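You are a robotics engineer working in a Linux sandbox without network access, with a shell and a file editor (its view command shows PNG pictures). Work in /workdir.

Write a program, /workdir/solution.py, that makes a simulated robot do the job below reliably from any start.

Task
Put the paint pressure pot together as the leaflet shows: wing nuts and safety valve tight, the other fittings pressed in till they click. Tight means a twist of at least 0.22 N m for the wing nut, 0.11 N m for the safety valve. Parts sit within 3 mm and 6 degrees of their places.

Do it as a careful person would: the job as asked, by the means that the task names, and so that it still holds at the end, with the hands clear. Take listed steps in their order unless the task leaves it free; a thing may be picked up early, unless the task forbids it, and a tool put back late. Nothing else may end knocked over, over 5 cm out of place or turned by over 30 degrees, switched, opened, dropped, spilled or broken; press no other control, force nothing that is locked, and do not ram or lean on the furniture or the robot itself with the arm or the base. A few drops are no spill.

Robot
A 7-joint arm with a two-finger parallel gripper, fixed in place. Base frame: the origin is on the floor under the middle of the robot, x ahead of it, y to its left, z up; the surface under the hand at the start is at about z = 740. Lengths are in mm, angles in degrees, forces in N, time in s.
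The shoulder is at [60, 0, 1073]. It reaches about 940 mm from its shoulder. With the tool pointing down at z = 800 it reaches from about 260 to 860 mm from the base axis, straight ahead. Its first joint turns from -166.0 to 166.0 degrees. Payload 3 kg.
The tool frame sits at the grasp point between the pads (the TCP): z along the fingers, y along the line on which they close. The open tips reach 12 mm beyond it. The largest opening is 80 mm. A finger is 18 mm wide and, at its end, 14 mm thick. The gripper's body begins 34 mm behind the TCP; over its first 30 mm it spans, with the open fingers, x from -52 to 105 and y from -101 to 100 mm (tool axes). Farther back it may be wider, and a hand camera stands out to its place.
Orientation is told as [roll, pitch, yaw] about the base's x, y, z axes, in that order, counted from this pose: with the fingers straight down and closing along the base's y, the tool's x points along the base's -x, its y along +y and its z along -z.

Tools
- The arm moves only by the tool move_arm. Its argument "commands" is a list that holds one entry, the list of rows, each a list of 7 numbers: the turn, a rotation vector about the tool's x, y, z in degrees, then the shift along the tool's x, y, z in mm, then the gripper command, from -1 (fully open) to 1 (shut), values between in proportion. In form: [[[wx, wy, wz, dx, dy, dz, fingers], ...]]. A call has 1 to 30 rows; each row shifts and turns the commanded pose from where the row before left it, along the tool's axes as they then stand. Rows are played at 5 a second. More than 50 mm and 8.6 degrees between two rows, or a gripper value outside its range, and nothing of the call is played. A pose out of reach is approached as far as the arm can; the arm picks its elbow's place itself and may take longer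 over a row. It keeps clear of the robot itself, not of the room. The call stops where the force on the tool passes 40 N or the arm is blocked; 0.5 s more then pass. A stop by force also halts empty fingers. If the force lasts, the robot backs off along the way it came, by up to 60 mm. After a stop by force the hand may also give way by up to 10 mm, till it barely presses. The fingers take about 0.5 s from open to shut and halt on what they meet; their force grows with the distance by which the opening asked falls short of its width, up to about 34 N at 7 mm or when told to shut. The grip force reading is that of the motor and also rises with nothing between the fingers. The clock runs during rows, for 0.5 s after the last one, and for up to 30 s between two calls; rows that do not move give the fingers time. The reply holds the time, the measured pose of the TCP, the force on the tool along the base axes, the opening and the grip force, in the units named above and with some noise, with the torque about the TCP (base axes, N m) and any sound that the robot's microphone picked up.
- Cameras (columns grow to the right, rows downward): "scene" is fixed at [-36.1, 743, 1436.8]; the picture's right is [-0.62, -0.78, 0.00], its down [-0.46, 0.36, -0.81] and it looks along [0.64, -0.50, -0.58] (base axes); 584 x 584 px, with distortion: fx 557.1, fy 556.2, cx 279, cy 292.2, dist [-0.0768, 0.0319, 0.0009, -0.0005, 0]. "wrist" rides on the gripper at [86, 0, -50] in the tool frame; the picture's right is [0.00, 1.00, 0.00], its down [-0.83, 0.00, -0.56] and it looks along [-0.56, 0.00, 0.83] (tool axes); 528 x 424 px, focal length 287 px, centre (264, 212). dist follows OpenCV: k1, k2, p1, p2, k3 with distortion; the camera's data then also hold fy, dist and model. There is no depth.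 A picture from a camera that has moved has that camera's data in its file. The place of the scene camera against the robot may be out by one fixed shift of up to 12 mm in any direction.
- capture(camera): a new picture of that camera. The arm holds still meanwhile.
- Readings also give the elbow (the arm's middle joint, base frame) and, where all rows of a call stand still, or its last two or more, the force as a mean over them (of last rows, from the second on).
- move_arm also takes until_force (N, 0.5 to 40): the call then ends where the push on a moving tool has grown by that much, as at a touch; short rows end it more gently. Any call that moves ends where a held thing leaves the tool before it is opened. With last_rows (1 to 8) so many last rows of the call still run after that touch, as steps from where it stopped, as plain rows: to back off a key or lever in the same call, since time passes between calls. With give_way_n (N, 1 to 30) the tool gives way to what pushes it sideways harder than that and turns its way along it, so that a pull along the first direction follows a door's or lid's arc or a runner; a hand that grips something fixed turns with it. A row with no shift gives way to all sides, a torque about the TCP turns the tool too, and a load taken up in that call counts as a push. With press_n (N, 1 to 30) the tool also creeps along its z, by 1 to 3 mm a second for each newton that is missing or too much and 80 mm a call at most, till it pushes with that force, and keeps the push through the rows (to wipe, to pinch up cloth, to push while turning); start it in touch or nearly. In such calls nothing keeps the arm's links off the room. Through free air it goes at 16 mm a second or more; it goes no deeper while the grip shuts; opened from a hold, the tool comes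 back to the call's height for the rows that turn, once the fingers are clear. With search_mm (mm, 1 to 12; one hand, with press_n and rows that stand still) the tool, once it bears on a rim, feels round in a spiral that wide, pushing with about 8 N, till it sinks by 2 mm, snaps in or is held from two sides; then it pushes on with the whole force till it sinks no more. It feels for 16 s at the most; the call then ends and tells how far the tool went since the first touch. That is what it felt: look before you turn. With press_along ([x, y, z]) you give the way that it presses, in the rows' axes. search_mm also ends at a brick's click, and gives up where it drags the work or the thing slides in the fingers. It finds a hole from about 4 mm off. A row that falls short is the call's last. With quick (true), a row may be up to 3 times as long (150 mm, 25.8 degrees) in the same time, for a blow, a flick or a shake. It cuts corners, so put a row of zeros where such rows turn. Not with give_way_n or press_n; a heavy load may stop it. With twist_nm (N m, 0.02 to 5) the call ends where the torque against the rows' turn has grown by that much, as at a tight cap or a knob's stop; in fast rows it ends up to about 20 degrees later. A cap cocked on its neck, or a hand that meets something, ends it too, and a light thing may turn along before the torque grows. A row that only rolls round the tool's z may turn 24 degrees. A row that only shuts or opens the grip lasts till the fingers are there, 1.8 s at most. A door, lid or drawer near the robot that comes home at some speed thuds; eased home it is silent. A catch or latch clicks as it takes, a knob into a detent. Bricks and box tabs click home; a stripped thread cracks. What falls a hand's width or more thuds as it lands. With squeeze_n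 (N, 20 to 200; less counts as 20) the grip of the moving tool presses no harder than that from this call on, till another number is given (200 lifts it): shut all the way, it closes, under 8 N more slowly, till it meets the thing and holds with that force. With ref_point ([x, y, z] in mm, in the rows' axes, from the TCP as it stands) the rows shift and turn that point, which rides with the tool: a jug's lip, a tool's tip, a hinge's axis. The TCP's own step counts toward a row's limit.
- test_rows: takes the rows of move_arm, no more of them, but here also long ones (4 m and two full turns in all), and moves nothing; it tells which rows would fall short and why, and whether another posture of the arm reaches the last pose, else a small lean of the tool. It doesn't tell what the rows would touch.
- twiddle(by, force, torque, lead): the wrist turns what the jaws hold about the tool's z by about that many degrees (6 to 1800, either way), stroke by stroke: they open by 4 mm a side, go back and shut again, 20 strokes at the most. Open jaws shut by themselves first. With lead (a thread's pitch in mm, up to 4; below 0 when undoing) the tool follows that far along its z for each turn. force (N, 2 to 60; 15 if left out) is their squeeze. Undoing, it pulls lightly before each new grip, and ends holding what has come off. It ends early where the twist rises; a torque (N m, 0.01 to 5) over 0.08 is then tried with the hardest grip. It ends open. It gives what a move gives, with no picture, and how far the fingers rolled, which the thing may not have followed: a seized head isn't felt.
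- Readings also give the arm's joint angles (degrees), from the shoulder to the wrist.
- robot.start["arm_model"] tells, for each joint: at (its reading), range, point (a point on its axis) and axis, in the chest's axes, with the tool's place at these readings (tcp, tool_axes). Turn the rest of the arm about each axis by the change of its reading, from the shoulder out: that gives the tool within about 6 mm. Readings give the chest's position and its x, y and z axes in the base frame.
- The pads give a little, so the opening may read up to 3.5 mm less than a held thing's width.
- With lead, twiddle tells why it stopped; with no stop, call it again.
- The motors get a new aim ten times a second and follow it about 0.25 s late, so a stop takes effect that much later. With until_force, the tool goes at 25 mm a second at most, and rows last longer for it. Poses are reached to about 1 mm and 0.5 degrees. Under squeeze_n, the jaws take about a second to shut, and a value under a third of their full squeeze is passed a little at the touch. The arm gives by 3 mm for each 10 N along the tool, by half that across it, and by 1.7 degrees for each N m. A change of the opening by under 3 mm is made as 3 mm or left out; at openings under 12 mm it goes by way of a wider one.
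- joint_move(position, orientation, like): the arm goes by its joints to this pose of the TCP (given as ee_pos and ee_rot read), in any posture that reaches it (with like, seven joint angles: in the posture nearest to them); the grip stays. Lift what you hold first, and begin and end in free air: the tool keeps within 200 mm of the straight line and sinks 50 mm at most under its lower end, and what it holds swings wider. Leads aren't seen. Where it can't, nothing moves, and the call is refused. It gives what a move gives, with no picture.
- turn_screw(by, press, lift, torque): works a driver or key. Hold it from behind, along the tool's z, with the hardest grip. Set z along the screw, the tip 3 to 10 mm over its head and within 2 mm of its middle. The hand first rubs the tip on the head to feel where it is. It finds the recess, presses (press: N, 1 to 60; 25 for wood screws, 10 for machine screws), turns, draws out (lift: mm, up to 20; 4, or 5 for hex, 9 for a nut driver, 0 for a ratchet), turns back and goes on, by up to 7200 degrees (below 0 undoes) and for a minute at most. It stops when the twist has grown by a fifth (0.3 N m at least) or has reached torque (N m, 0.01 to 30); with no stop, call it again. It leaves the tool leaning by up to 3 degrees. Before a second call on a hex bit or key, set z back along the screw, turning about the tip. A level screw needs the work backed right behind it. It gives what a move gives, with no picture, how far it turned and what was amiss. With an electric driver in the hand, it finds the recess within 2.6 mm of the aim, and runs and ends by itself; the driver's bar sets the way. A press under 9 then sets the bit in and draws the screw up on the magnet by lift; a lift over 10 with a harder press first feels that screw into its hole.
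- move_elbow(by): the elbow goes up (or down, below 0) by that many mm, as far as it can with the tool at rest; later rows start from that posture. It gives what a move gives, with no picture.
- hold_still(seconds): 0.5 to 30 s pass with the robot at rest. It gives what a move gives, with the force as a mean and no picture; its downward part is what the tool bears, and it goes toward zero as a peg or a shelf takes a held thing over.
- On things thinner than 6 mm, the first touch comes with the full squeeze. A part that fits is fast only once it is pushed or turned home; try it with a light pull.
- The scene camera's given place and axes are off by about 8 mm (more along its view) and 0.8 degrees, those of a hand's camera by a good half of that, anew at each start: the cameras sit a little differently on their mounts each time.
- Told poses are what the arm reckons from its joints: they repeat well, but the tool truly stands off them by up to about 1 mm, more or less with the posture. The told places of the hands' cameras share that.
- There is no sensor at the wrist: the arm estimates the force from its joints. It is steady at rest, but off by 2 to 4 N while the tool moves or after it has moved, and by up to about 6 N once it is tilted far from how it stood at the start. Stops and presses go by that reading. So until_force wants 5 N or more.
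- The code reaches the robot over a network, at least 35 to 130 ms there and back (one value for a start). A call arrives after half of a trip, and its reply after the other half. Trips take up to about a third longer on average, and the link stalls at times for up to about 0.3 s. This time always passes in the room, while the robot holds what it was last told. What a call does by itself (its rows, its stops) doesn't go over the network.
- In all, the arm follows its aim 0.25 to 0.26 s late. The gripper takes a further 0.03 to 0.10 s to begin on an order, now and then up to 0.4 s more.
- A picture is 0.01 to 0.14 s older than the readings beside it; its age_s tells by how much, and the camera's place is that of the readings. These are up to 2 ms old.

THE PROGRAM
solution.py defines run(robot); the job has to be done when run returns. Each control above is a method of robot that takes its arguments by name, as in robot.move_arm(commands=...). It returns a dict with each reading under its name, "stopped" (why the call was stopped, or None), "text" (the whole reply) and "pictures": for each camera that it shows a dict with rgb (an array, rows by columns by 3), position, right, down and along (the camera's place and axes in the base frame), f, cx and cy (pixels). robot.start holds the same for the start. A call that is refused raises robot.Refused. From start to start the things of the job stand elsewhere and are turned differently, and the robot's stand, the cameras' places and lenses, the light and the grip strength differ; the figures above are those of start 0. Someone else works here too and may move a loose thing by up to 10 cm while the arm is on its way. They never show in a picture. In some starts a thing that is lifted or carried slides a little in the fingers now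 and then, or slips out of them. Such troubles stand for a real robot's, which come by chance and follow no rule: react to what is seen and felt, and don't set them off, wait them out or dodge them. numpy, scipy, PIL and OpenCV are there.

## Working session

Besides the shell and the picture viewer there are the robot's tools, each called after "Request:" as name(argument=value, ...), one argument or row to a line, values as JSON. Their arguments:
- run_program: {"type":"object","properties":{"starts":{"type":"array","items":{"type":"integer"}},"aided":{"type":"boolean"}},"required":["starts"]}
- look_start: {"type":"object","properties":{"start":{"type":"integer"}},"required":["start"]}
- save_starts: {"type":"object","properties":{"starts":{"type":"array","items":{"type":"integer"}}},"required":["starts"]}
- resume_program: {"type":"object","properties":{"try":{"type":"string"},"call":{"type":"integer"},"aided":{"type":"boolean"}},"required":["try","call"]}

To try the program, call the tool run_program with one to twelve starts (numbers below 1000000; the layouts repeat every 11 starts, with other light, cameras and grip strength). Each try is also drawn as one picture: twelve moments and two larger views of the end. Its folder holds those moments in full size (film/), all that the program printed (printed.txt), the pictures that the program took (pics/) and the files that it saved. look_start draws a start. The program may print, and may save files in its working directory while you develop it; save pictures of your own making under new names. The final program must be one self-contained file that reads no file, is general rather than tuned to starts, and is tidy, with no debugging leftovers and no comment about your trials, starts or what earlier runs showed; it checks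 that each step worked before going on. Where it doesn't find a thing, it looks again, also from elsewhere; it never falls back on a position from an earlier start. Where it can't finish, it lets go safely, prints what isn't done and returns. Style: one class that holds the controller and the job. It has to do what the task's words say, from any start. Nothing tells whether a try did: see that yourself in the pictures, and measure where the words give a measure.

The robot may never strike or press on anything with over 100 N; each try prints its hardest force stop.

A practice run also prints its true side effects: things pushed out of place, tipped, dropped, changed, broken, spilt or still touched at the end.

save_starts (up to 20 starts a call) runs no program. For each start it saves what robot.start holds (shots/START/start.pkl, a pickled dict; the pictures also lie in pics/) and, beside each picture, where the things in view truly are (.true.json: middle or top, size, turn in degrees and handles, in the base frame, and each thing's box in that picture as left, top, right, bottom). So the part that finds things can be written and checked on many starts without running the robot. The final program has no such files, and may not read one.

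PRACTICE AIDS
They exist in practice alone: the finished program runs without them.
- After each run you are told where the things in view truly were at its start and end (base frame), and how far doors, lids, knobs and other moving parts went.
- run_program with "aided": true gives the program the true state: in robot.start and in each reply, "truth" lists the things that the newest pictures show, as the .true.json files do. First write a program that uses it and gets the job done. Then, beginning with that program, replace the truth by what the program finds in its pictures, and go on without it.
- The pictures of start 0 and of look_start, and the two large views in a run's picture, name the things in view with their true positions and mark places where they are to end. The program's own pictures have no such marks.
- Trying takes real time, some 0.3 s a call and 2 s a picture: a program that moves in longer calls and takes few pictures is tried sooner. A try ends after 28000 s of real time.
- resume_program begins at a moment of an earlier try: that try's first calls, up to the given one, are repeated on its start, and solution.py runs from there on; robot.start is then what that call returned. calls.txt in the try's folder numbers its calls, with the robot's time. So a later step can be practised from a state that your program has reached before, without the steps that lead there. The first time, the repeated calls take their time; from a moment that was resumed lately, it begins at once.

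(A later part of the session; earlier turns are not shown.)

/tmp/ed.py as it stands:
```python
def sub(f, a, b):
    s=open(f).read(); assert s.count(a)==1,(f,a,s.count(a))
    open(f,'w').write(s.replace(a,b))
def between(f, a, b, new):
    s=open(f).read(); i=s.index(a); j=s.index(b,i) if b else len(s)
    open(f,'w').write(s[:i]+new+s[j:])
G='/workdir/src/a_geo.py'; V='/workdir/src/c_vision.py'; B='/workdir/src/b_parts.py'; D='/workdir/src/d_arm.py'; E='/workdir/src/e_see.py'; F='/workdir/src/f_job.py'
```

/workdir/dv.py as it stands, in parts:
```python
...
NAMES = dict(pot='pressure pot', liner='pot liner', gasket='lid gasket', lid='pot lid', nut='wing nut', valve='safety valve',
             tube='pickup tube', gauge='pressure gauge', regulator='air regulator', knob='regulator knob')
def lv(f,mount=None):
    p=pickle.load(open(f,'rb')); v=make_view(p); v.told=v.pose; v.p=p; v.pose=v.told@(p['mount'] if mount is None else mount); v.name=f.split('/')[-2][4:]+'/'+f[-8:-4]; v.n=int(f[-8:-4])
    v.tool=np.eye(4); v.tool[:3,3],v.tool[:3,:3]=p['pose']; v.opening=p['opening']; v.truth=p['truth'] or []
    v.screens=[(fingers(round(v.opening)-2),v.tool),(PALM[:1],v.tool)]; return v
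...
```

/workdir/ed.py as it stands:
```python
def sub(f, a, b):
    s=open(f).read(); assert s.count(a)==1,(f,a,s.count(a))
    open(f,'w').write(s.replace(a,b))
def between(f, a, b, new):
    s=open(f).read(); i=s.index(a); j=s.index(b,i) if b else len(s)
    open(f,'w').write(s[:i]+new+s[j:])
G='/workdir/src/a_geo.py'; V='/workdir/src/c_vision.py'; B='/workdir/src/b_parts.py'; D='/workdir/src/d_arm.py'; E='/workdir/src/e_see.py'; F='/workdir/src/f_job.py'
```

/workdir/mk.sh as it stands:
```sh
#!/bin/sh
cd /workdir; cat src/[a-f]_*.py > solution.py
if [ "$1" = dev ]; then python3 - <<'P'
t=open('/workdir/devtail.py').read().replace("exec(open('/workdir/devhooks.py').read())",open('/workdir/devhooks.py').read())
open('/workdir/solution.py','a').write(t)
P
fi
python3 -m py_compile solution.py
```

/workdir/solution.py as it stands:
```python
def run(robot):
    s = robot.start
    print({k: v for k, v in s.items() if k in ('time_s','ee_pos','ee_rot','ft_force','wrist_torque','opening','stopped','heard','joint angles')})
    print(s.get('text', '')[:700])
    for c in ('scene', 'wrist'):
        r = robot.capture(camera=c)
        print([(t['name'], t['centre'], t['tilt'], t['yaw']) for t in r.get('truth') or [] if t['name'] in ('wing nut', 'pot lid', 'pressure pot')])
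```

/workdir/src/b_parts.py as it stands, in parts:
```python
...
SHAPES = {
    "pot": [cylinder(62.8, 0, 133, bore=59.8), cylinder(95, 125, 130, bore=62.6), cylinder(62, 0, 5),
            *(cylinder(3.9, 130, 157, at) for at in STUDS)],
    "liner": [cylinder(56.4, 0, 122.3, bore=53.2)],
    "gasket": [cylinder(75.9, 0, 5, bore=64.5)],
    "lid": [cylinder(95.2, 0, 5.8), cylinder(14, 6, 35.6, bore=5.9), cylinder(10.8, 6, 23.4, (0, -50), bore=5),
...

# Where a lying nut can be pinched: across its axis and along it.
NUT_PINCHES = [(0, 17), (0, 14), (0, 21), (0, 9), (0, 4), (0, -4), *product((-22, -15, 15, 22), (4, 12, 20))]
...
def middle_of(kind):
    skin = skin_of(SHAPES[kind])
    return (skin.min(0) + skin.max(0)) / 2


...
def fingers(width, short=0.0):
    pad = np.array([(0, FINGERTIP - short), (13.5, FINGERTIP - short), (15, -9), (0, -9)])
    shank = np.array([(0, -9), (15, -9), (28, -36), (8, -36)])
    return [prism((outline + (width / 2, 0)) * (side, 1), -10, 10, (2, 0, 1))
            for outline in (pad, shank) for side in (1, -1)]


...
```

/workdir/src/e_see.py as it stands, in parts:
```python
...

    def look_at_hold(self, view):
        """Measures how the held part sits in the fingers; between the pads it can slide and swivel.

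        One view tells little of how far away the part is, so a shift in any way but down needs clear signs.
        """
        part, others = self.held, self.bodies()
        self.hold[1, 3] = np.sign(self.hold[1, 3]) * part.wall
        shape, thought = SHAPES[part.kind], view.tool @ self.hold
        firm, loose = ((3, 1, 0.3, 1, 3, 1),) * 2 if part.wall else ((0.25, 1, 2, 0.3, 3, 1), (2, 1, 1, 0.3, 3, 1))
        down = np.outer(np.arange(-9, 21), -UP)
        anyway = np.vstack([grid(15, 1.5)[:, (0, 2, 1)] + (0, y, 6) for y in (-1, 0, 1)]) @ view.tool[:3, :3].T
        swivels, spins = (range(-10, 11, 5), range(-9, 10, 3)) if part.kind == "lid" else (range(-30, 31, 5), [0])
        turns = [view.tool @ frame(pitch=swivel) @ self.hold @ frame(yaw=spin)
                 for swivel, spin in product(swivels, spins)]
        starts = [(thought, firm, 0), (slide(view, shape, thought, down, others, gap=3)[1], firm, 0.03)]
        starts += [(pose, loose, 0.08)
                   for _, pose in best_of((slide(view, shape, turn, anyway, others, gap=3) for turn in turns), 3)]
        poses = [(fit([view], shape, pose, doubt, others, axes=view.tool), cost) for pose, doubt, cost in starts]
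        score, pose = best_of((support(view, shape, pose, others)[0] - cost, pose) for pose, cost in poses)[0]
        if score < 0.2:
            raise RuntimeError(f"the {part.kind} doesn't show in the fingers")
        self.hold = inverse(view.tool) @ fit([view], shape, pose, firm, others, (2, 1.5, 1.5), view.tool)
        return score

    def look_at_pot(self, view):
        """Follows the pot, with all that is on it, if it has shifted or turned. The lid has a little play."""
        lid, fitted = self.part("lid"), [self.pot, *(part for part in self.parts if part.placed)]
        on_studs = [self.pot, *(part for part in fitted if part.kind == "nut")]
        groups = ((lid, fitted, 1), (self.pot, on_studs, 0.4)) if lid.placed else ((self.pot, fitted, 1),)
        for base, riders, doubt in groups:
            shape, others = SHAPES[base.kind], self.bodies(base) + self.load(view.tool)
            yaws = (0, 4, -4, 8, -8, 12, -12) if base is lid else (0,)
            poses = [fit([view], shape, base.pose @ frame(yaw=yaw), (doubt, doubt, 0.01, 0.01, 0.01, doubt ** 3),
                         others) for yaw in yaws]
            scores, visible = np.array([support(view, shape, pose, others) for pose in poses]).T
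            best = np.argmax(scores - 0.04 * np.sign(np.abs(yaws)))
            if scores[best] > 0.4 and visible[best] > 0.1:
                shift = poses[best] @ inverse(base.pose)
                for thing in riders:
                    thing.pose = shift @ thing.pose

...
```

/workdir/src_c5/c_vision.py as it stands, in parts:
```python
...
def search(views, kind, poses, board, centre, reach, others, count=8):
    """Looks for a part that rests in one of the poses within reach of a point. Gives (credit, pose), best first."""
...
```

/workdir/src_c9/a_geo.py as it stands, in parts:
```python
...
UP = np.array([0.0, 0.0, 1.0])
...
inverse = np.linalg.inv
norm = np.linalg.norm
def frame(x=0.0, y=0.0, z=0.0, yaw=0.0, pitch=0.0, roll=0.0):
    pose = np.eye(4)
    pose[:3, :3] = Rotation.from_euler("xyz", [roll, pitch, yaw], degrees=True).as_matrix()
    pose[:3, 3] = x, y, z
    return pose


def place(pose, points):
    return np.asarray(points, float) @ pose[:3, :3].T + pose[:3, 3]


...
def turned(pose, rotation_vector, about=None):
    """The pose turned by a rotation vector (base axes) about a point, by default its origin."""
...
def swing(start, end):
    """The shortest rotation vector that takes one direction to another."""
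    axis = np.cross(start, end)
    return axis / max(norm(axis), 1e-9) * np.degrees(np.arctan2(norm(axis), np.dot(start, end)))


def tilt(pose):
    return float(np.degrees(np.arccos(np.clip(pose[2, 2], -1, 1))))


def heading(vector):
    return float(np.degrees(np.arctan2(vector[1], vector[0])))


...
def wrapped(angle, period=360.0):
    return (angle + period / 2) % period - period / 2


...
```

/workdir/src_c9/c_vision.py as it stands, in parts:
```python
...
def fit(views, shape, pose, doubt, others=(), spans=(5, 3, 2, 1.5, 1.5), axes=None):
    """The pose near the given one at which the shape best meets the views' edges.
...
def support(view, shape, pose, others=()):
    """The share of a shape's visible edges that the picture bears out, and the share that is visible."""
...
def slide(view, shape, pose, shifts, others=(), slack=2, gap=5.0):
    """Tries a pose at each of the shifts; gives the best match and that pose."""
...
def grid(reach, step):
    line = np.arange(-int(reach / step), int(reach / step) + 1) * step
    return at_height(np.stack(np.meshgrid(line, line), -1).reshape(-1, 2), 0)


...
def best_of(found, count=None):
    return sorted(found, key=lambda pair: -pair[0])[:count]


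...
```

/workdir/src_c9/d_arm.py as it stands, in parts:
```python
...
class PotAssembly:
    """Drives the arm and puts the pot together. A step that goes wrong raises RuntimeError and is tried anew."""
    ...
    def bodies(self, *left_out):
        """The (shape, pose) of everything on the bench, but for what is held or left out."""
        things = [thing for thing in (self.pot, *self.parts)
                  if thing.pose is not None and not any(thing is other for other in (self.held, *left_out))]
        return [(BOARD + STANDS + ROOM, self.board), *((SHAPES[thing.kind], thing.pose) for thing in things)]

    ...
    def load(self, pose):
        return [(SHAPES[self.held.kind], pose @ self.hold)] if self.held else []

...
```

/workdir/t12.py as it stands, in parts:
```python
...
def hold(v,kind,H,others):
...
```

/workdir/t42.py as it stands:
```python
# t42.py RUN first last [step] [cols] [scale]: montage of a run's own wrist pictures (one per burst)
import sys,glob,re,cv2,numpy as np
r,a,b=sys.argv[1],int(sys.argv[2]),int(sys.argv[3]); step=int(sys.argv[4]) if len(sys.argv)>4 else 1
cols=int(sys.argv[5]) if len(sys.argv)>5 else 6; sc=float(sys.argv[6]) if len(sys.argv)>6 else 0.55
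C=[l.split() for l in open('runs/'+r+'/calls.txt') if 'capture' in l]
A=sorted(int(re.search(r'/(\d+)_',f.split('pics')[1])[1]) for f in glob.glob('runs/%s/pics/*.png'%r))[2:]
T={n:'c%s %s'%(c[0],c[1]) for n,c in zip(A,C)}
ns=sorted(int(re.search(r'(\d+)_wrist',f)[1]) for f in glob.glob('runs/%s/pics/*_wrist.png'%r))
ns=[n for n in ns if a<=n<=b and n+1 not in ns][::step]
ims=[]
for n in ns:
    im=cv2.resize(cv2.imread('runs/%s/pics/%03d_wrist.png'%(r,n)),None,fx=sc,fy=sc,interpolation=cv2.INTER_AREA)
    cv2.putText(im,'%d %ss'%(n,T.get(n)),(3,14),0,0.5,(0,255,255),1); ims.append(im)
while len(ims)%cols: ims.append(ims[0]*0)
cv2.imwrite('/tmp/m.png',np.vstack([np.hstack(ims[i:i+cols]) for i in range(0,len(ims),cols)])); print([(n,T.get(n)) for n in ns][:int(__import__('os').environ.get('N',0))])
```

```bash
cd /workdir && ./mk.sh && cat > t44.py <<'P'
from dv import *
import re
for r in sorted(sum((glob.glob(a) for a in sys.argv[1:]),[])):
    L=open(r+'/log.txt').read().splitlines()
    last=None
    for l in L:
        m=re.match(r'\[(\d+)\] pick (\w+)',l)
        if m: last=None; kind=m[2]
        m=re.match(r'\[(\d+)\] look_at_hold (\S+) \[(.*?)\] \[(.*?)\]',l)
        if not m: continue
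        f=r+'/v%04d.pkl'%int(m[1])
        try: p=pickle.load(open(f,'rb'))
        except Exception: continue
        T=np.eye(4); T[:3,3],T[:3,:3]=p['pose']
        c=[t for t in p['truth'] or [] if t['name']==NAMES[p['held']]]
        if not c: continue
        t=min(c,key=lambda t:norm(t['centre']-T[:3,3])); loc=place(inverse(T),t['centre'])
        spin=wrapped(t['yaw']-heading(T[:3,0]),180); est=np.array(m[4].split(),float)
        cur=np.array([*loc,t['tilt'],spin,180-tilt(T)])
        if last is None: first=cur
        d=cur-first
        if (p['held']=='nut' and abs(spin)>4) or abs(cur[3]-cur[5])>4 or norm(d[:3])>3 or abs(d[4])>4 and abs(cur[5]-first[5])<3 or norm(est)>6:
            print(f[5:-4],p['held'],'loc',loc.round(1),'d',d[:3].round(1),'tilt',t['tilt'],'lean %.0f'%cur[5],'spin %.0f'%spin,'dspin %.0f'%d[4],'| est',m[2],est)
        last=cur
P
python3 t44.py 'runs/03[4-8]*' 'runs/042*' 'runs/043*' | cut -c1-170 | head -70
```

```text
034_start68/v0046 liner loc [ 4.5 -0.2 58.9] d [0.9 0.1 0.7] tilt 0 lean 4 spin -64 dspin -1 | est 0.82 [ 0.8  3.7 -0. ]
034_start69/v0120 valve loc [-2.9  1.1  9. ] d [0. 0. 0.] tilt 90 lean 50 spin -90 dspin 0 | est 0.51 [ 0.  40.4 -0. ]
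034_start69/v0122 valve loc [-4.5  1.   7.1] d [-1.6 -0.1 -1.9] tilt 0 lean 40 spin -90 dspin 0 | est 0.53 [ 0.1 40.6 -0. ]
034_start69/v0124 valve loc [-4.5  0.7  7.4] d [-1.5 -0.3 -1.6] tilt 0 lean 40 spin -89 dspin 0 | est 0.53 [ 0.1 40.8 -0. ]
035_start71/v0033 liner loc [16.4 -0.5 58.7] d [0. 0. 0.] tilt 0 lean 16 spin -52 dspin 0 | est 0.74 [ 0.6 16.1 -0. ]
035_start71/v0061 liner loc [16.1 -0.8 57.1] d [0. 0. 0.] tilt 1 lean 16 spin 68 dspin 0 | est 0.64 [ 1.  15.7 -0. ]
035_start71/v0063 liner loc [16.8  0.6 57. ] d [ 0.7  1.4 -0. ] tilt 0 lean 16 spin 68 dspin -0 | est 0.62 [ 1.1 15.6 -0. ]
035_start71/v0066 liner loc [16.2  0.1 57. ] d [ 0.2  0.9 -0.1] tilt 0 lean 16 spin 68 dspin -0 | est 0.62 [ 1.1 15.7 -0. ]
035_start71/v0069 liner loc [16.8  0.5 56.5] d [ 0.7  1.3 -0.6] tilt 0 lean 16 spin 68 dspin 0 | est 0.72 [ 0.9 15.8 -0. ]
035_start71/v0071 liner loc [16.6  0.5 56.9] d [ 0.6  1.3 -0.2] tilt 0 lean 16 spin 68 dspin -0 | est 0.70 [ 1.  15.5 -0. ]
035_start71/v0239 tube loc [44.8 -0.7 54.6] d [0. 0. 0.] tilt 85 lean 40 spin -82 dspin 0 | est 0.63 [ 1.9 47.3 -0. ]
035_start71/v0243 tube loc [41.3 -2.  55.3] d [-3.5 -1.3  0.6] tilt 3 lean 47 spin -40 dspin 42 | est 0.69 [ 1.9 44.6 -0. ]
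035_start71/v0247 tube loc [41.3 -2.2 55.7] d [-3.5 -1.5  1. ] tilt 0 lean 44 spin -40 dspin 42 | est 0.67 [ 1.9 45.  -0. ]
035_start71/v0385 regulator loc [5.2 1.3 4.6] d [0. 0. 0.] tilt 90 lean 45 spin -89 dspin 0 | est 0.64 [-0.2 44.9  0. ]
035_start71/v0387 regulator loc [2.9 0.5 3.2] d [-2.3 -0.8 -1.4] tilt 1 lean 45 spin 83 dspin 172 | est 0.62 [ 0.4 45.2 -0. ]
035_start71/v0389 regulator loc [2.9 1.2 3.8] d [-2.3 -0.2 -0.8] tilt 0 lean 45 spin 83 dspin 173 | est 0.67 [-0.6 45.4  0. ]
035_start76/v0033 liner loc [ 7.8  1.  60.1] d [0. 0. 0.] tilt 0 lean 8 spin 56 dspin 0 | est 0.70 [-0.4  7.9  0. ]
035_start76/v0061 liner loc [ 7.6  0.1 59.4] d [0. 0. 0.] tilt 0 lean 8 spin 72 dspin 0 | est 0.75 [-0.4  7.7  0. ]
035_start76/v0063 liner loc [ 6.5  0.8 59.5] d [-1.1  0.7  0. ] tilt 0 lean 7 spin 73 dspin 1 | est 0.68 [-0.3  7.6  0. ]
035_start76/v0069 liner loc [ 6.6  0.6 59.6] d [-1.   0.5  0.1] tilt 0 lean 7 spin 73 dspin 1 | est 0.84 [-0.4  7.6  0. ]
035_start76/v0074 liner loc [ 6.2  0.2 60.4] d [-1.4  0.1  1. ] tilt 0 lean 8 spin 73 dspin 1 | est 0.74 [-0.4  7.5  0. ]
035_start76/v0172 lid loc [3.  0.7 9.9] d [0. 0. 0.] tilt 0 lean 16 spin 75 dspin 0 | est 0.71 [ 0.  16.4 -0. ]
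035_start76/v0194 lid loc [1.1 0.9 7.8] d [0. 0. 0.] tilt 0 lean 16 spin 45 dspin 0 | est 0.61 [-0.1 16.3  0. ]
035_start76/v0196 lid loc [0.7 0.6 8.3] d [-0.3 -0.3  0.5] tilt 0 lean 16 spin 45 dspin -0 | est 0.65 [-0.1 16.3  0. ]
035_start76/v0276 tube loc [38.  -1.2 52.3] d [0. 0. 0.] tilt 88 lean 45 spin -88 dspin 0 | est 0.56 [-0.  43.7  0. ]
035_start76/v0279 tube loc [38.4 -0.3 52.5] d [0.4 0.9 0.2] tilt 0 lean 44 spin -45 dspin 42 | est 0.65 [-0.2 44.6  0. ]
035_start76/v0427 regulator loc [0.7 0.7 2.7] d [0. 0. 0.] tilt 0 lean 16 spin 25 dspin 0 | est 0.55 [ 0.5 13.9 -0. ]
035_start76/v0430 regulator loc [1.  0.6 2.2] d [ 0.4 -0.1 -0.5] tilt 2 lean 14 spin 26 dspin 1 | est 0.58 [ 0.3 15.9 -0. ]
036_start79/v0043 liner loc [ 1.9 -0.5 60.2] d [-1.  -0.9  0.1] tilt 0 lean 4 spin -63 dspin -0 | est 0.83 [-0.5  3.9  0. ]
036_start87/v0034 liner loc [ 8.4 -0.6 59.6] d [0. 0. 0.] tilt 0 lean 8 spin 56 dspin 0 | est 0.73 [-0.1  8.1  0. ]
036_start87/v0036 liner loc [ 7.9 -1.5 59.8] d [-0.5 -0.9  0.2] tilt 0 lean 8 spin 56 dspin -0 | est 0.71 [-0.  8.  0.]
036_start87/v0040 liner loc [ 8.5 -1.3 59.8] d [ 0.1 -0.7  0.1] tilt 1 lean 8 spin 56 dspin -0 | est 0.88 [-0.1  8.1  0. ]
036_start87/v0042 liner loc [ 8.  -1.4 59.3] d [-0.4 -0.7 -0.3] tilt 0 lean 8 spin 56 dspin -0 | est 0.80 [-0.1  8.   0. ]
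036_start87/v0074 lid loc [ 1.  -1.8  8.5] d [0. 0. 0.] tilt 0 lean 16 spin 30 dspin 0 | est 0.65 [-0.2 16.2  0. ]
036_start87/v0076 lid loc [ 0.5 -1.9  8. ] d [-0.5 -0.1 -0.6] tilt 0 lean 16 spin 30 dspin 0 | est 0.62 [-0.3 16.1  0. ]
036_start87/v0360 nut loc [-1.3 -2.1  5.7] d [0. 0. 0.] tilt 0 lean 8 spin 0 dspin 0 | est 0.59 [ 0.   7.9 -0. ]
036_start87/v0362 nut loc [-2.3 -1.4  5.8] d [-0.9  0.6  0.1] tilt 0 lean 8 spin -0 dspin -1 | est 0.64 [ 0.1  8.2 -0. ]
037_start80/v0541 knob loc [-3.4 -0.8  5.9] d [0. 0. 0.] tilt 0 lean 0 spin 28 dspin 0 | est 0.61 [-0.3 19.3  0. ]
037_start82/v0035 liner loc [16.5  0.3 57.1] d [0. 0. 0.] tilt 0 lean 16 spin -52 dspin 0 | est 0.70 [ 0.2 15.6 -0. ]
037_start82/v0037 liner loc [14.1  0.2 58. ] d [-2.4 -0.1  0.9] tilt 0 lean 15 spin -52 dspin 0 | est 0.56 [ 0.3 15.6 -0. ]
037_start82/v0041 liner loc [14.2  0.9 57.9] d [-2.3  0.6  0.8] tilt 0 lean 16 spin -52 dspin 0 | est 0.67 [ 0.2 15.6 -0. ]
037_start82/v0046 liner loc [14.5  0.2 58.3] d [-2.  -0.1  1.2] tilt 0 lean 16 spin -52 dspin 0 | est 0.58 [ 0.1 15.  -0. ]
037_start83/v0093 nut loc [-1.6 -2.3  5. ] d [-1.5 -3.2  0.3] tilt 0 lean 0 spin 1 dspin 0 | est 0.53 [ 0.6 -0.1  0. ]
037_start83/v0356 nut loc [-2.7  0.6  4.4] d [ 0.9  3.  -0.2] tilt 0 lean 0 spin -1 dspin -1 | est 0.59 [ 0.3 -0.5  0. ]
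037_start85/v0143 lid loc [ 0.9  1.2 12. ] d [ 0.2 -0.3  0.5] tilt 0 lean 0 spin 90 dspin 180 | est 0.55 [-0.1  0.4  0. ]
037_start85/v0338 nut loc [-1.   0.8  5.5] d [ 0.4 -0.3  0.7] tilt 0 lean 0 spin -7 dspin -6 | est 0.38 [-0.7  0.1  0. ]
037_start85/v0568 gauge loc [ 0.2  1.5 20.5] d [-0.7  0.6  5. ] tilt 0 lean 0 spin 81 dspin -0 | est 0.72 [-0.  -0.1  0. ]
038_start81/v0034 liner loc [16.8 -0.1 57.8] d [0. 0. 0.] tilt 0 lean 16 spin 78 dspin 0 | est 0.77 [-0.1 15.9  0. ]
038_start81/v0036 liner loc [16.9  0.2 57.6] d [ 0.1  0.3 -0.2] tilt 0 lean 16 spin 78 dspin -1 | est 0.75 [-0.1 15.8  0. ]
038_start81/v0041 liner loc [17.4 -0.3 57.8] d [ 0.6 -0.2 -0.1] tilt 0 lean 16 spin 78 dspin -1 | est 0.83 [-0.1 15.8  0. ]
038_start81/v0044 liner loc [17.3  0.1 58.1] d [0.5 0.2 0.3] tilt 0 lean 16 spin 78 dspin -1 | est 0.81 [-0.1 15.7  0. ]
038_start81/v0074 lid loc [ 3.  -0.1  8.2] d [0. 0. 0.] tilt 0 lean 8 spin 30 dspin 0 | est 0.60 [ 0.2  8.3 -0. ]
038_start81/v0076 lid loc [ 2.1 -0.7  7.5] d [-0.9 -0.5 -0.7] tilt 0 lean 8 spin 29 dspin -1 | est 0.62 [ 0.1  8.3 -0. ]
038_start84/v0244 nut loc [-1.7  0.3  5.8] d [-1.6  0.6  0.7] tilt 1 lean 0 spin 6 dspin 5 | est 0.42 [ 0.3 -0.9  0. ]
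038_start84/v0246 nut loc [-1.6  0.7  5.2] d [-1.5  1.   0.1] tilt 1 lean 1 spin 6 dspin 6 | est 0.52 [ 0.5 -0.8  0. ]
038_start90/v0035 liner loc [ 2.5  1.2 59.9] d [-0.4  0.2  0.1] tilt 0 lean 4 spin -64 dspin 0 | est 0.74 [-0.5  3.8  0. ]
038_start90/v0445 tube loc [-0.4  1.  64.6] d [ 0.2  0.1 -0. ] tilt 0 lean 0 spin -90 dspin -180 | est 0.80 [-0.2  0.3  0. ]
038_start93/v0033 liner loc [16.4 -1.1 57. ] d [0. 0. 0.] tilt 1 lean 16 spin -52 dspin 0 | est 0.82 [ 0.7 16.  -0. ]
038_start93/v0035 liner loc [17.9 -0.9 57.4] d [1.5 0.2 0.4] tilt 0 lean 16 spin -52 dspin 0 | est 0.74 [ 0.7 15.9 -0. ]
038_start93/v0039 liner loc [18.2 -0.6 57.4] d [1.7 0.5 0.4] tilt 0 lean 16 spin -52 dspin 0 | est 0.81 [ 0.6 15.9 -0. ]
038_start93/v0041 liner loc [17.8 -0.5 57.8] d [1.4 0.6 0.9] tilt 0 lean 16 spin -52 dspin 0 | est 0.76 [ 0.6 15.8 -0. ]
038_start93/v0400 valve loc [ 0.8 -0.6  0.7] d [-0.   0.1  0.4] tilt 1 lean 0 spin -90 dspin -180 | est 0.69 [-0.1  0.   0. ]
038_start96/v0405 valve loc [ 0.8 -0.5  2.2] d [ 0.2 -0.2 -0.6] tilt 1 lean 1 spin 82 dspin -7 | est 0.54 [-0.7 -1.1  0. ]
038_start96/v0461 gauge loc [-0.9  0.  14.6] d [-0.2  0.7 -0.1] tilt 0 lean 4 spin 81 dspin -1 | est 0.74 [ 0.9 -3.8  0. ]
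042_start100/v0531 knob loc [-2.7  0.3  5.5] d [0. 0. 0.] tilt 27 lean 7 spin -15 dspin 0 | est 0.75 [ -0.1 -22.8   0. ]
042_start100/v0535 knob loc [-2.7  0.3  4.6] d [ 0.   0.  -0.9] tilt 1 lean 23 spin -16 dspin -1 | est 0.66 [ -0.4 -24.3   0. ]
042_start84/v0154 lid loc [ 0.4  0.5 11. ] d [-0.9  0.3 -0.2] tilt 0 lean 0 spin 90 dspin 179 | est 0.55 [-0.1  0.5  0. ]
042_start84/v0524 nut loc [-0.6  1.   6.5] d [ 0.4  0.5 -0.1] tilt 1 lean 1 spin -9 dspin -8 | est 0.31 [-0.3 -0.9  0. ]
042_start84/v0532 nut loc [-0.8  0.5  6.3] d [ 0.2 -0.  -0.3] tilt 1 lean 1 spin -9 dspin -8 | est 0.32 [-0.1 -1.   0. ]
042_start84/v0543 nut loc [-1.  -0.3  6.7] d [-0.  -0.8  0.1] tilt 0 lean 1 spin -11 dspin -10 | est 0.31 [-1.  29.4  0. ]
```

```bash
cd /workdir && python3 - <<'P'
s=open('t44.py').read()
i=s.index("        if (p['held']=='nut'"); j=s.index("\n",i)
s=s[:i]+"        N[p['held']]=N.get(p['held'],0)+1\n        if (p['held']=='nut' and abs(spin)>4) or (cur[3]>4 and (cur[5]<3 or last is not None)) or norm(d[:3])>4.5:"+s[j:]
s=s.replace("import re\n","import re\nN={}\n")+"print(N)\n"
open('t44.py','w').write(s)
P
python3 t44.py 'runs/02[6-9]*' 'runs/03[0-8]*' 'runs/042*' 'runs/043*' 2>&1 | cut -c1-150 | tail -50
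```

```text
026_start41/v0063 gasket loc [ 4.3 68.  14.7] d [3.2 0.  5.3] tilt 13 lean 3 spin 48 dspin 3 | est 0.27 [ 1.9 12.6 -0. ]
028_start32/v0308 nut loc [-1.9 -0.6  4.7] d [0.2 0.6 0.7] tilt 16 lean 16 spin -0 dspin -0 | est 0.48 [-0.8  0.   0. ]
032_start59/v0265 nut loc [-2.8  0.2  6.5] d [0. 0. 0.] tilt 90 lean 15 spin -80 dspin 0 | est 0.57 [-16.2 -74.2   0. ]
032_start59/v0301 nut loc [ 0.2 -0.5  5.5] d [0.8 0.6 0.6] tilt 0 lean 1 spin -12 dspin -12 | est 0.40 [-0.   3.5  0. ]
032_start59/v0303 nut loc [0.2 0.3 5.2] d [0.9 1.4 0.2] tilt 4 lean 4 spin -12 dspin -12 | est 0.38 [-0.1  3.5  0. ]
032_start67/v0172 nut loc [-4.1  3.1  3.7] d [0. 0. 0.] tilt 89 lean 0 spin -78 dspin 0 | est 0.69 [-18.2 -87.5   0. ]
032_start67/v0346 nut loc [-4.7  1.7  4.3] d [0. 0. 0.] tilt 121 lean 0 spin -90 dspin 0 | est 0.68 [  -2.2 -120.2    0. ]
037_start85/v0338 nut loc [-1.   0.8  5.5] d [ 0.4 -0.3  0.7] tilt 0 lean 0 spin -7 dspin -6 | est 0.38 [-0.7  0.1  0. ]
037_start85/v0568 gauge loc [ 0.2  1.5 20.5] d [-0.7  0.6  5. ] tilt 0 lean 0 spin 81 dspin -0 | est 0.72 [-0.  -0.1  0. ]
038_start84/v0244 nut loc [-1.7  0.3  5.8] d [-1.6  0.6  0.7] tilt 1 lean 0 spin 6 dspin 5 | est 0.42 [ 0.3 -0.9  0. ]
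038_start84/v0246 nut loc [-1.6  0.7  5.2] d [-1.5  1.   0.1] tilt 1 lean 1 spin 6 dspin 6 | est 0.52 [ 0.5 -0.8  0. ]
042_start84/v0524 nut loc [-0.6  1.   6.5] d [ 0.4  0.5 -0.1] tilt 1 lean 1 spin -9 dspin -8 | est 0.31 [-0.3 -0.9  0. ]
042_start84/v0532 nut loc [-0.8  0.5  6.3] d [ 0.2 -0.  -0.3] tilt 1 lean 1 spin -9 dspin -8 | est 0.32 [-0.1 -1.   0. ]
042_start84/v0543 nut loc [-1.  -0.3  6.7] d [-0.  -0.8  0.1] tilt 0 lean 1 spin -11 dspin -10 | est 0.31 [-1.  29.4  0. ]
042_start92/v0191 nut loc [-0.7 -0.   4.2] d [ 0.4  0.1 -0.2] tilt 5 lean 1 spin 0 dspin -0 | est 0.58 [ 0.4  8.5 -0. ]
042_start92/v0205 nut loc [-0.5  0.   3.6] d [ 0.5  0.2 -0.8] tilt 5 lean 9 spin -0 dspin -1 | est 0.60 [ 0.5 14.9 -0. ]
042_start92/v0209 nut loc [-0.6 -0.2  4.1] d [ 0.5 -0.1 -0.3] tilt 5 lean 9 spin -0 dspin -1 | est 0.57 [ 0.6 14.2 -0. ]
042_start92/v0620 nut loc [-0.3 -0.1  4.9] d [ 0.2  0.3 -0. ] tilt 0 lean 0 spin 7 dspin 7 | est 0.51 [ 0.3  0.2 -0. ]
042_start92/v0694 nut loc [-0.1 -0.1  5.2] d [-0.7  0.3 -0.2] tilt 1 lean 0 spin 9 dspin 9 | est 0.28 [ 0.  -0.1  0. ]
043_start114/v0078 gasket loc [-4.1 69.7 15.8] d [-0.1  0.2  5.7] tilt 3 lean 1 spin 56 dspin -1 | est 0.49 [-0.1 -0.3  0. ]
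{'liner': 160, 'gasket': 81, 'lid': 74, 'nut': 256, 'valve': 60, 'tube': 62, 'gauge': 55, 'regulator': 54, 'knob': 54}
```

```bash
cd /workdir && grep -l look_at_hold t*.py mock*.py; cat $(grep -l 'look_at_hold(' t*.py | tail -1)
```

```text
t12.py
t15.py
t26.py
t27.py
t30.py
t36.py
t37.py
t44.py
mock3.py
mock3_c6.py
"""look_at_hold on logged views vs truth"""
from dv import *
import re,time,collections
for f in sorted(glob.glob('/workdir/src/[d-f]_*.py')): pass
exec(compile(''.join(open(f).read() for f in sorted(glob.glob('/workdir/src/[d-f]_*.py'))),'x','exec'))
st=collections.defaultdict(list)
for r in sys.argv[1:]:
    r=r.replace('runs/','')
    for l in open(f'runs/{r}/log.txt'):
        m=re.match(r'\[(\d+)\] (look_at_hold|TROUBLE in look_at_hold)',l)
        if not m: continue
        v=lv(f'runs/{r}/v{int(m[1]):04d}.pkl'); k=v.p['held']
        v.screens=[(fingers(round(v.opening)-1),v.tool),(PALM[:1],v.tool)]
        s=PotAssembly.__new__(PotAssembly); s.held=Record(kind=k,wall=70 if k=='gasket' else 0); s.hold=v.p['hold']
        th=[(SHAPES[a],T) for a,T in v.p['things'] if T is not None]; near=[T for a,T in v.p['things'] if a==k and T is not None]
        B=[(BOARD+STANDS+ROOM,v.p['board'])]+[(sh,T) for sh,T in th if sh is not SHAPES[k] or k=='nut' and T[2,3]>880]
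        s.bodies=lambda:B
        try: sc=s.look_at_hold(v)
        except RuntimeError: print(r,m[1],k,'FAIL'); continue
        T=v.tool@s.hold; c=place(T,middle_of(k)); L=[t for t in v.truth if t['name']==NAMES[k]]
        if not L: continue
        t=min(L,key=lambda t:norm(t['centre']-c)); e=c-t['centre']; st[k].append((sc,norm(e),abs(tilt(T)-t['tilt'])))
        if norm(e)>3.5 or abs(tilt(T)-t['tilt'])>3.5 or sc<.4: print(r,m[1],k,'%.2f'%sc,e,'%.0f/%d'%(tilt(T),t['tilt']),s.hold[:3,3])
for k,a in st.items(): a=np.array(a); print(k,len(a),'score min/med %.2f %.2f'%(a[:,0].min(),np.median(a[:,0])),'err med/max %.1f %.1f'%(np.median(a[:,1]),a[:,1].max()),'tilt %.1f %.1f'%(np.median(a[:,2]),a[:,2].max()))
```

```bash
cd /workdir && cat > t45.py <<'P'
"""look_at_hold on logged views vs truth, in parallel: t45.py kinds runs..."""
import os; os.environ['OMP_NUM_THREADS']=os.environ['OPENBLAS_NUM_THREADS']='1'
from dv import *
import re,time,collections,multiprocessing as mp
cv2.setNumThreads(1)
exec(compile(''.join(open(f).read() for f in sorted(glob.glob('/workdir/src/[d-f]_*.py'))),'x','exec'))
def one(f):
    v=lv(f); k=v.p['held']
    if sys.argv[1]!='all' and k not in sys.argv[1].split(','): return
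    v.screens=[(fingers(round(v.opening)-1),v.tool),(PALM[:1],v.tool)]
    s=PotAssembly.__new__(PotAssembly); s.held=Record(kind=k,wall=70.2 if k=='gasket' else 0); s.hold=v.p['hold']
    th=[(SHAPES[a],T) for a,T in v.p['things'] if T is not None]
    B=[(BOARD+STANDS+ROOM,v.p['board'])]+[(sh,T) for sh,T in th if sh is not SHAPES[k] or k=='nut' and T[2,3]>880]
    s.bodies=lambda:B; t0=time.process_time()
    try: sc=s.look_at_hold(v)
    except RuntimeError: print(f,k,'FAIL'); return
    dt=time.process_time()-t0
    T=v.tool@s.hold; c=place(T,middle_of(k)); L=[t for t in v.truth if t['name']==NAMES[k]]
    if not L: return
    t=min(L,key=lambda t:norm(t['centre']-c)); e=(c-t['centre'])@v.tool[:3,:3]; sp=wrapped(heading(T[:3,0])-t['yaw'],180) if k=='nut' else 0
    if norm(e)>3.8 or abs(tilt(T)-t['tilt'])>3.5 or sc<.4 or abs(sp)>3: print(f[5:-4],k,'%.2f'%sc,e.round(1),'%.0f/%d'%(tilt(T),t['tilt']),'spin err %.0f'%sp,s.hold[:3,3].round(1),flush=True)
    return k,(sc,norm(e),abs(tilt(T)-t['tilt']),dt,*e)
fs=[]
for r in sorted(sum((glob.glob(a) for a in sys.argv[2:]),[])):
    for l in open(r+'/log.txt'):
        m=re.match(r'\[(\d+)\] (look_at_hold|TROUBLE in look_at_hold)',l)
        if m: fs.append(f'{r}/v{int(m[1]):04d}.pkl')
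st=collections.defaultdict(list)
with mp.Pool(os.cpu_count()) as p:
    for x in p.map(one,fs,1):
        if x: st[x[0]].append(x[1])
for k,a in st.items(): a=np.array(a); print(k,len(a),'score min/med %.2f %.2f'%(a[:,0].min(),np.median(a[:,0])),'err med/max %.1f %.1f'%(np.median(a[:,1]),a[:,1].max()),'tilt %.1f %.1f'%(np.median(a[:,2]),a[:,2].max()),'cpu %.1f'%a[:,3].mean(),'e',a[:,4:].mean(0).round(1),a[:,4:].std(0).round(1))
P
nproc; time python3 t45.py nut,knob 'runs/037*' 'runs/038*' 'runs/042*' 'runs/043*' | cut -c1-150
```

```text
2
037_start80/v0545 knob 0.23 [ 7.3 -1.5 -7.1] 28/19 spin err 0 [ 2.  -1.9 12.1]
037_start82/v0142 nut 0.45 [ 3.  -2.  -1.7] 1/1 spin err -0 [-0.4 -0.3 16.5]
037_start82/v0304 nut 0.47 [ 4.1  0.1 -1.6] 1/0 spin err -0 [ 0.6 -0.2 14.3]
037_start82/v0405 nut 0.49 [ 5.2  0.1 -2.4] 1/0 spin err -0 [-0.3 -0.2 15.2]
037_start85/v0266 nut 0.62 [ 4.3 -0.9 -2. ] 0/2 spin err 1 [ 3.2  0.4 13.4]
037_start85/v0338 nut 0.37 [-0.2 -0.9  0.1] 0/0 spin err 4 [-1.2  0.1 16.7]
038_start84/v0242 nut 0.38 [ 0.2 -0.1 -0.2] 0/0 spin err -0 [ 0.1 -0.4 16. ]
038_start84/v0244 nut 0.35 [ 2.9 -0.5 -1.1] 0/1 spin err -0 [ 1.3 -0.2 15.8]
042_start84/v0524 nut 0.29 [-0.6 -1.   0.5] 1/1 spin err 12 [-1.5  0.1 18. ]
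042_start84/v0532 nut 0.28 [-1.3 -0.5  1.2] 0/1 spin err 12 [-2.3  0.  18.6]
042_start84/v0543 nut 0.28 [-11.8  -1.4   2.9] 31/0 spin err 12 [-7.4 -1.6 19.2]
042_start92/v0196 nut 0.55 [ 4.7  0.2 -2.9] 0/2 spin err -0 [ 5.  -0.1 13.1]
042_start92/v0205 nut 0.56 [ 4.6 -0.1 -2.6] 6/5 spin err -0 [ 7.  -0.1 11.8]
042_start92/v0209 nut 0.56 [ 3.4  0.2 -2.2] 6/5 spin err -0 [ 5.7 -0.1 12.7]
042_start92/v0402 nut 0.53 [ 3.6  0.6 -1.8] 6/4 spin err 0 [ 3.  -0.  16.1]
042_start92/v0411 nut 0.55 [ 3.   0.9 -2.3] 1/0 spin err 1 [ 2.7  0.1 16.3]
042_start92/v0694 nut 0.25 [-4.5  1.7  3.4] 1/1 spin err -7 [-4.5  1.5 19.7]
nut 208 score min/med 0.25 0.55 err med/max 1.1 12.3 tilt 0.5 30.9 cpu 0.4 e [ 0.7 -0.3 -0.2] [1.4 0.6 0.7]
knob 46 score min/med 0.23 0.69 err med/max 1.0 10.3 tilt 1.2 8.7 cpu 0.4 e [ 0.4 -0.4 -0.6] [1.3 0.6 1. ]
real	0m58.307s
user	1m53.433s
sys	0m2.001s
```

```bash
cd /workdir && python3 - <<'P'
exec(open('/workdir/ed.py').read())
between(E,"    def look_at_hold(self, view):","    def look_at_pot(",'''    def look_at_hold(self, view):
        """Measures how the held part sits in the fingers; between the pads it can slide, spin and swivel.

        One view tells little of how far away the part is, so a swivel or a shift that isn't down needs clear signs.
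        """
        def merit(pose):
            return support(view, shape, pose, others)[0] - 0.005 * norm(swing(pose[:3, 2], thought[:3, 2]))

        part, others = self.held, self.bodies()
        self.hold[1, 3] = np.sign(self.hold[1, 3]) * part.wall
        shape, thought, spin = SHAPES[part.kind], view.tool @ self.hold, SPINS.get(part.kind, 0)
        firm, loose = ((3, 1, 0.3, 1, 3, 1) if part.wall else (x, 1, z, 0.3, 3, 1 + spin / 8)
                       for x, z in ((0.25, 2), (2, 1)))
        down = np.outer(np.arange(-9, 21), -UP)
        anyway = np.vstack([grid(15, 1.5)[:, (0, 2, 1)] + (0, y, 6) for y in (-1, 0, 1)]) @ view.tool[:3, :3].T
        spun = [thought @ frame(yaw=yaw) for yaw in np.unique(np.linspace(-spin, spin, 7))]
        turns = [turned(pose, view.tool[:3, 1] * swivel, view.tool[:3, 3])
                 for pose, swivel in product(spun, range(-25, 26, 5))]
        starts = [(thought, firm, 0)]
        for poses, shifts, doubt, cost in ((spun, down, firm, 0.03), (turns, anyway, loose, 0.08)):
            matches = best_of((slide(view, shape, pose, shifts, others, gap=3) for pose in poses), 3)
            starts += [(pose, doubt, cost) for _, pose in matches]
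        poses = [(fit([view], shape, pose, doubt, others, axes=view.tool), cost) for pose, doubt, cost in starts]
        score, pose = best_of((merit(pose) - cost, pose) for pose, cost in poses)[0]
        if score < 0.2:
            raise RuntimeError(f"the {part.kind} doesn't show in the fingers")
        self.hold = inverse(view.tool) @ fit([view], shape, pose, firm, others, (2, 1.5, 1.5), view.tool)
        return score

''')
sub(B,'''# Where a lying nut can be pinched''','''# How far the parts that aren't round may spin in the fingers.
SPINS = {"lid": 9, "nut": 21}

# Where a lying nut can be pinched''')
P
time python3 t45.py all 'runs/037*' 'runs/038*' 'runs/042*' 'runs/043*' | cut -c1-150
```

```text
037_start82/v0142 nut 0.45 [ 3.  -2.  -1.7] 1/1 spin err -0 [-0.4 -0.2 16.5]
037_start82/v0304 nut 0.47 [ 4.1  0.1 -1.6] 1/0 spin err -0 [ 0.6 -0.2 14.3]
037_start82/v0405 nut 0.49 [ 5.2  0.1 -2.4] 1/0 spin err -0 [-0.3 -0.2 15.2]
037_start85/v0266 nut 0.62 [ 4.3 -0.9 -2. ] 0/2 spin err 1 [ 3.2  0.4 13.4]
runs/037_start80/v0545.pkl knob FAIL
038_start84/v0242 nut 0.38 [ 0.2 -0.1 -0.2] 0/0 spin err -0 [ 0.1 -0.4 16. ]
042_start92/v0196 nut 0.55 [ 4.7  0.2 -2.9] 0/2 spin err -0 [ 5.  -0.1 13.1]
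042_start92/v0205 nut 0.54 [ 4.6 -0.1 -2.6] 6/5 spin err -0 [ 7.  -0.1 11.8]
042_start92/v0209 nut 0.56 [ 3.4  0.2 -2.2] 6/5 spin err -0 [ 5.7 -0.1 12.7]
042_start92/v0402 nut 0.50 [ 3.6  0.6 -1.8] 6/4 spin err 0 [ 3.  -0.  16.1]
042_start92/v0411 nut 0.55 [ 3.   0.9 -2.3] 1/0 spin err 1 [ 2.7  0.1 16.3]
liner 104 score min/med 0.48 0.74 err med/max 0.9 2.6 tilt 0.2 0.9 cpu 0.6 e [ 0.4 -0.3  0. ] [0.7 0.6 0.4]
gasket 44 score min/med 0.45 0.77 err med/max 0.8 3.4 tilt 0.3 2.4 cpu 0.5 e [ 0.3 -0.3 -0.2] [0.5 0.6 0.7]
lid 48 score min/med 0.49 0.57 err med/max 0.9 2.4 tilt 0.2 0.6 cpu 3.1 e [ 0.1 -0.3 -0.1] [0.7 0.6 0.4]
nut 208 score min/med 0.38 0.55 err med/max 1.1 5.7 tilt 0.5 1.9 cpu 1.3 e [ 0.8 -0.3 -0.3] [1.1 0.6 0.6]
valve 41 score min/med 0.45 0.60 err med/max 1.8 2.8 tilt 0.6 1.4 cpu 0.5 e [ 0.5 -0.3 -1.3] [0.7 0.7 0.4]
tube 45 score min/med 0.51 0.74 err med/max 0.9 2.6 tilt 0.5 1.5 cpu 0.6 e [ 0.  -0.3  0.1] [0.8 0.6 0.5]
gauge 39 score min/med 0.60 0.72 err med/max 1.0 1.8 tilt 0.3 0.9 cpu 0.5 e [-0.5 -0.3  0.1] [0.5 0.6 0.3]
regulator 42 score min/med 0.58 0.72 err med/max 1.2 2.3 tilt 0.7 1.6 cpu 0.5 e [-0.8 -0.2  0.1] [0.7 0.5 0.4]
knob 45 score min/med 0.49 0.68 err med/max 1.0 2.6 tilt 1.2 2.8 cpu 0.4 e [ 0.2 -0.3 -0.4] [0.7 0.6 0.4]
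real	5m14.347s
user	10m18.163s
sys	0m4.786s
```

```bash
cd /workdir && python3 t42.py 044_start130 130 1300 3 9 0.39
```

```text
[]
```

View /tmp/m.png

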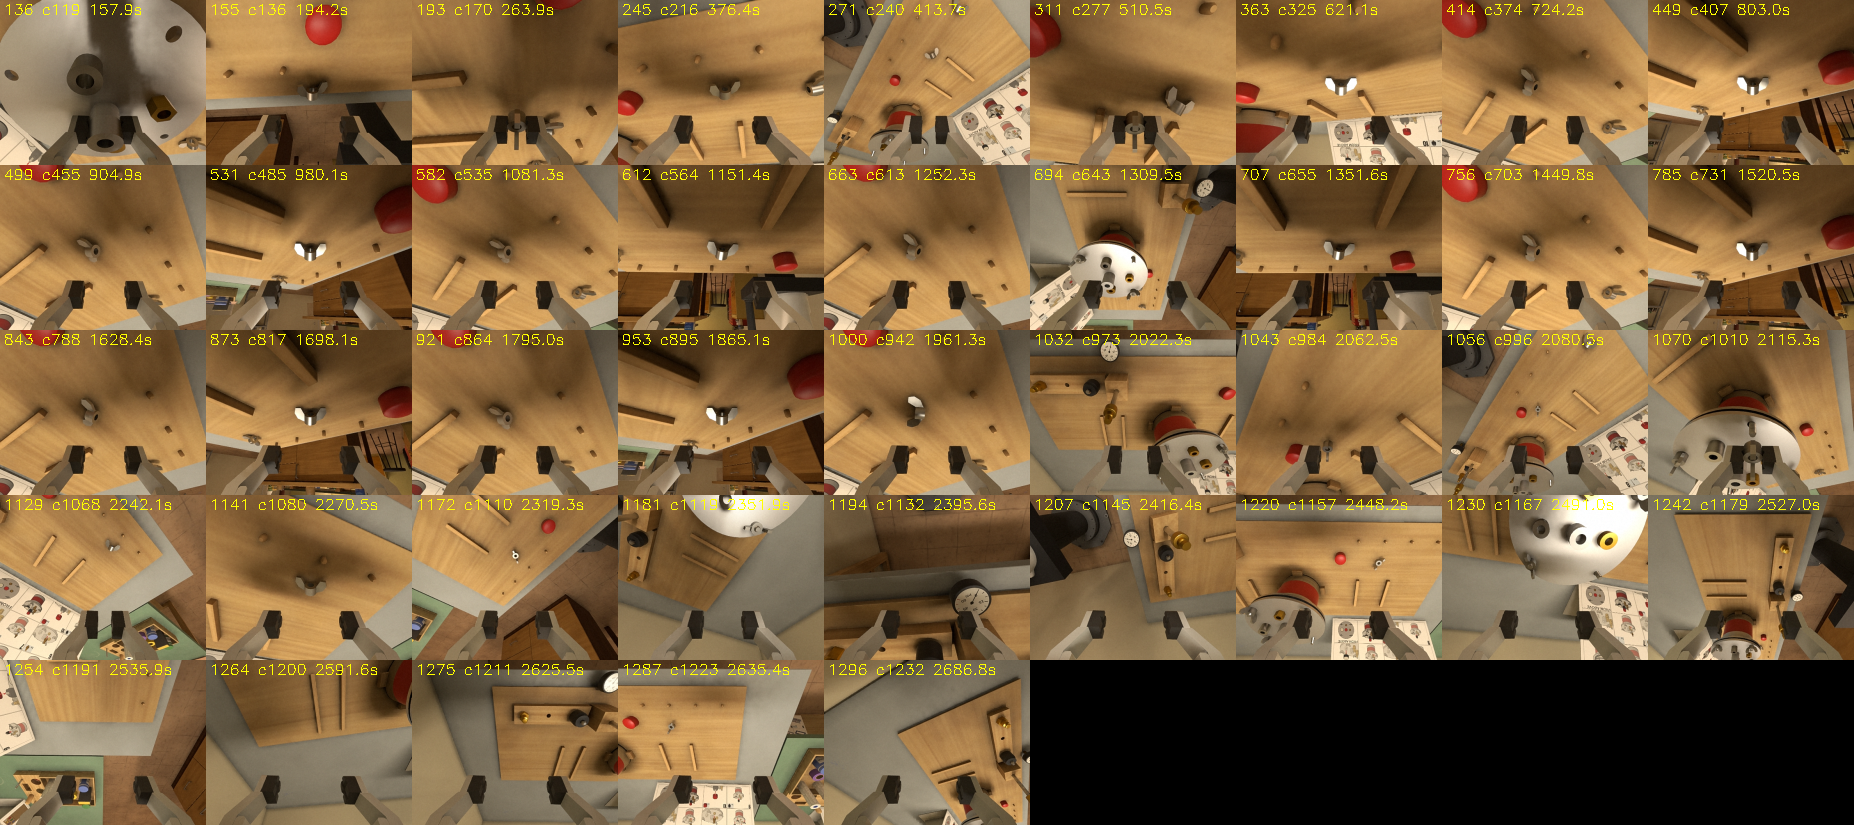

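```bash
cd /workdir && cat > t46.py <<'P'
# t46.py RUN a b : tool poses of a clean run's pictures
import sys,glob,re,json,numpy as np
r,a,b=sys.argv[1],int(sys.argv[2]),int(sys.argv[3])
ns=sorted(int(re.search(r'(\d+)_wrist',f)[1]) for f in glob.glob('runs/%s/pics/*_wrist.png'%r))
for n in [n for n in ns if a<=n<=b and n+1 not in ns]:
    d=json.load(open('runs/%s/pics/%03d_wrist.json'%(r,n))); al,dn=np.array(d['along']),np.array(d['down'])
    z=0.83*al-0.56*dn; x=-0.56*al-0.83*dn; p=np.array(d['position'])-86*x+50*z
    print(n,p.round(),'lean %.0f'%np.degrees(np.arcsin(x[2]/np.linalg.norm(x))),'yaw %.0f'%np.degrees(np.arctan2(-x[1],-x[0])),end=' | ')
P
python3 t46.py 044_start130 360 620; python3 t42.py 044_start130 360 540 1 5 0.7
```

```text
363 [543. 429. 822.] lean -25 yaw -24 | 389 [546. 384. 828.] lean -0 yaw 38 | 393 [578. 343. 822.] lean -25 yaw 127 | 414 [546. 385. 828.] lean -0 yaw 38 | 419 [576. 343. 822.] lean -25 yaw 124 | 445 [546. 384. 828.] lean 0 yaw 39 | 449 [584. 347. 822.] lean -25 yaw 138 | 472 [546. 384. 828.] lean -1 yaw 38 | 476 [592. 352. 822.] lean -25 yaw 144 | 499 [546. 384. 828.] lean -0 yaw 53 | 504 [593. 372. 822.] lean -25 yaw 178 | 526 [545. 385. 829.] lean -0 yaw 54 | 531 [575. 345. 822.] lean -25 yaw 120 | 553 [545. 384. 828.] lean 0 yaw 54 | 558 [587. 352. 823.] lean -25 yaw 140 | 582 [546. 383. 828.] lean -0 yaw 38 | 587 [585. 355. 822.] lean -25 yaw 144 | 608 [547. 384. 828.] lean -0 yaw 54 | 612 [594. 376. 822.] lean -25 yaw -179 | []
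```

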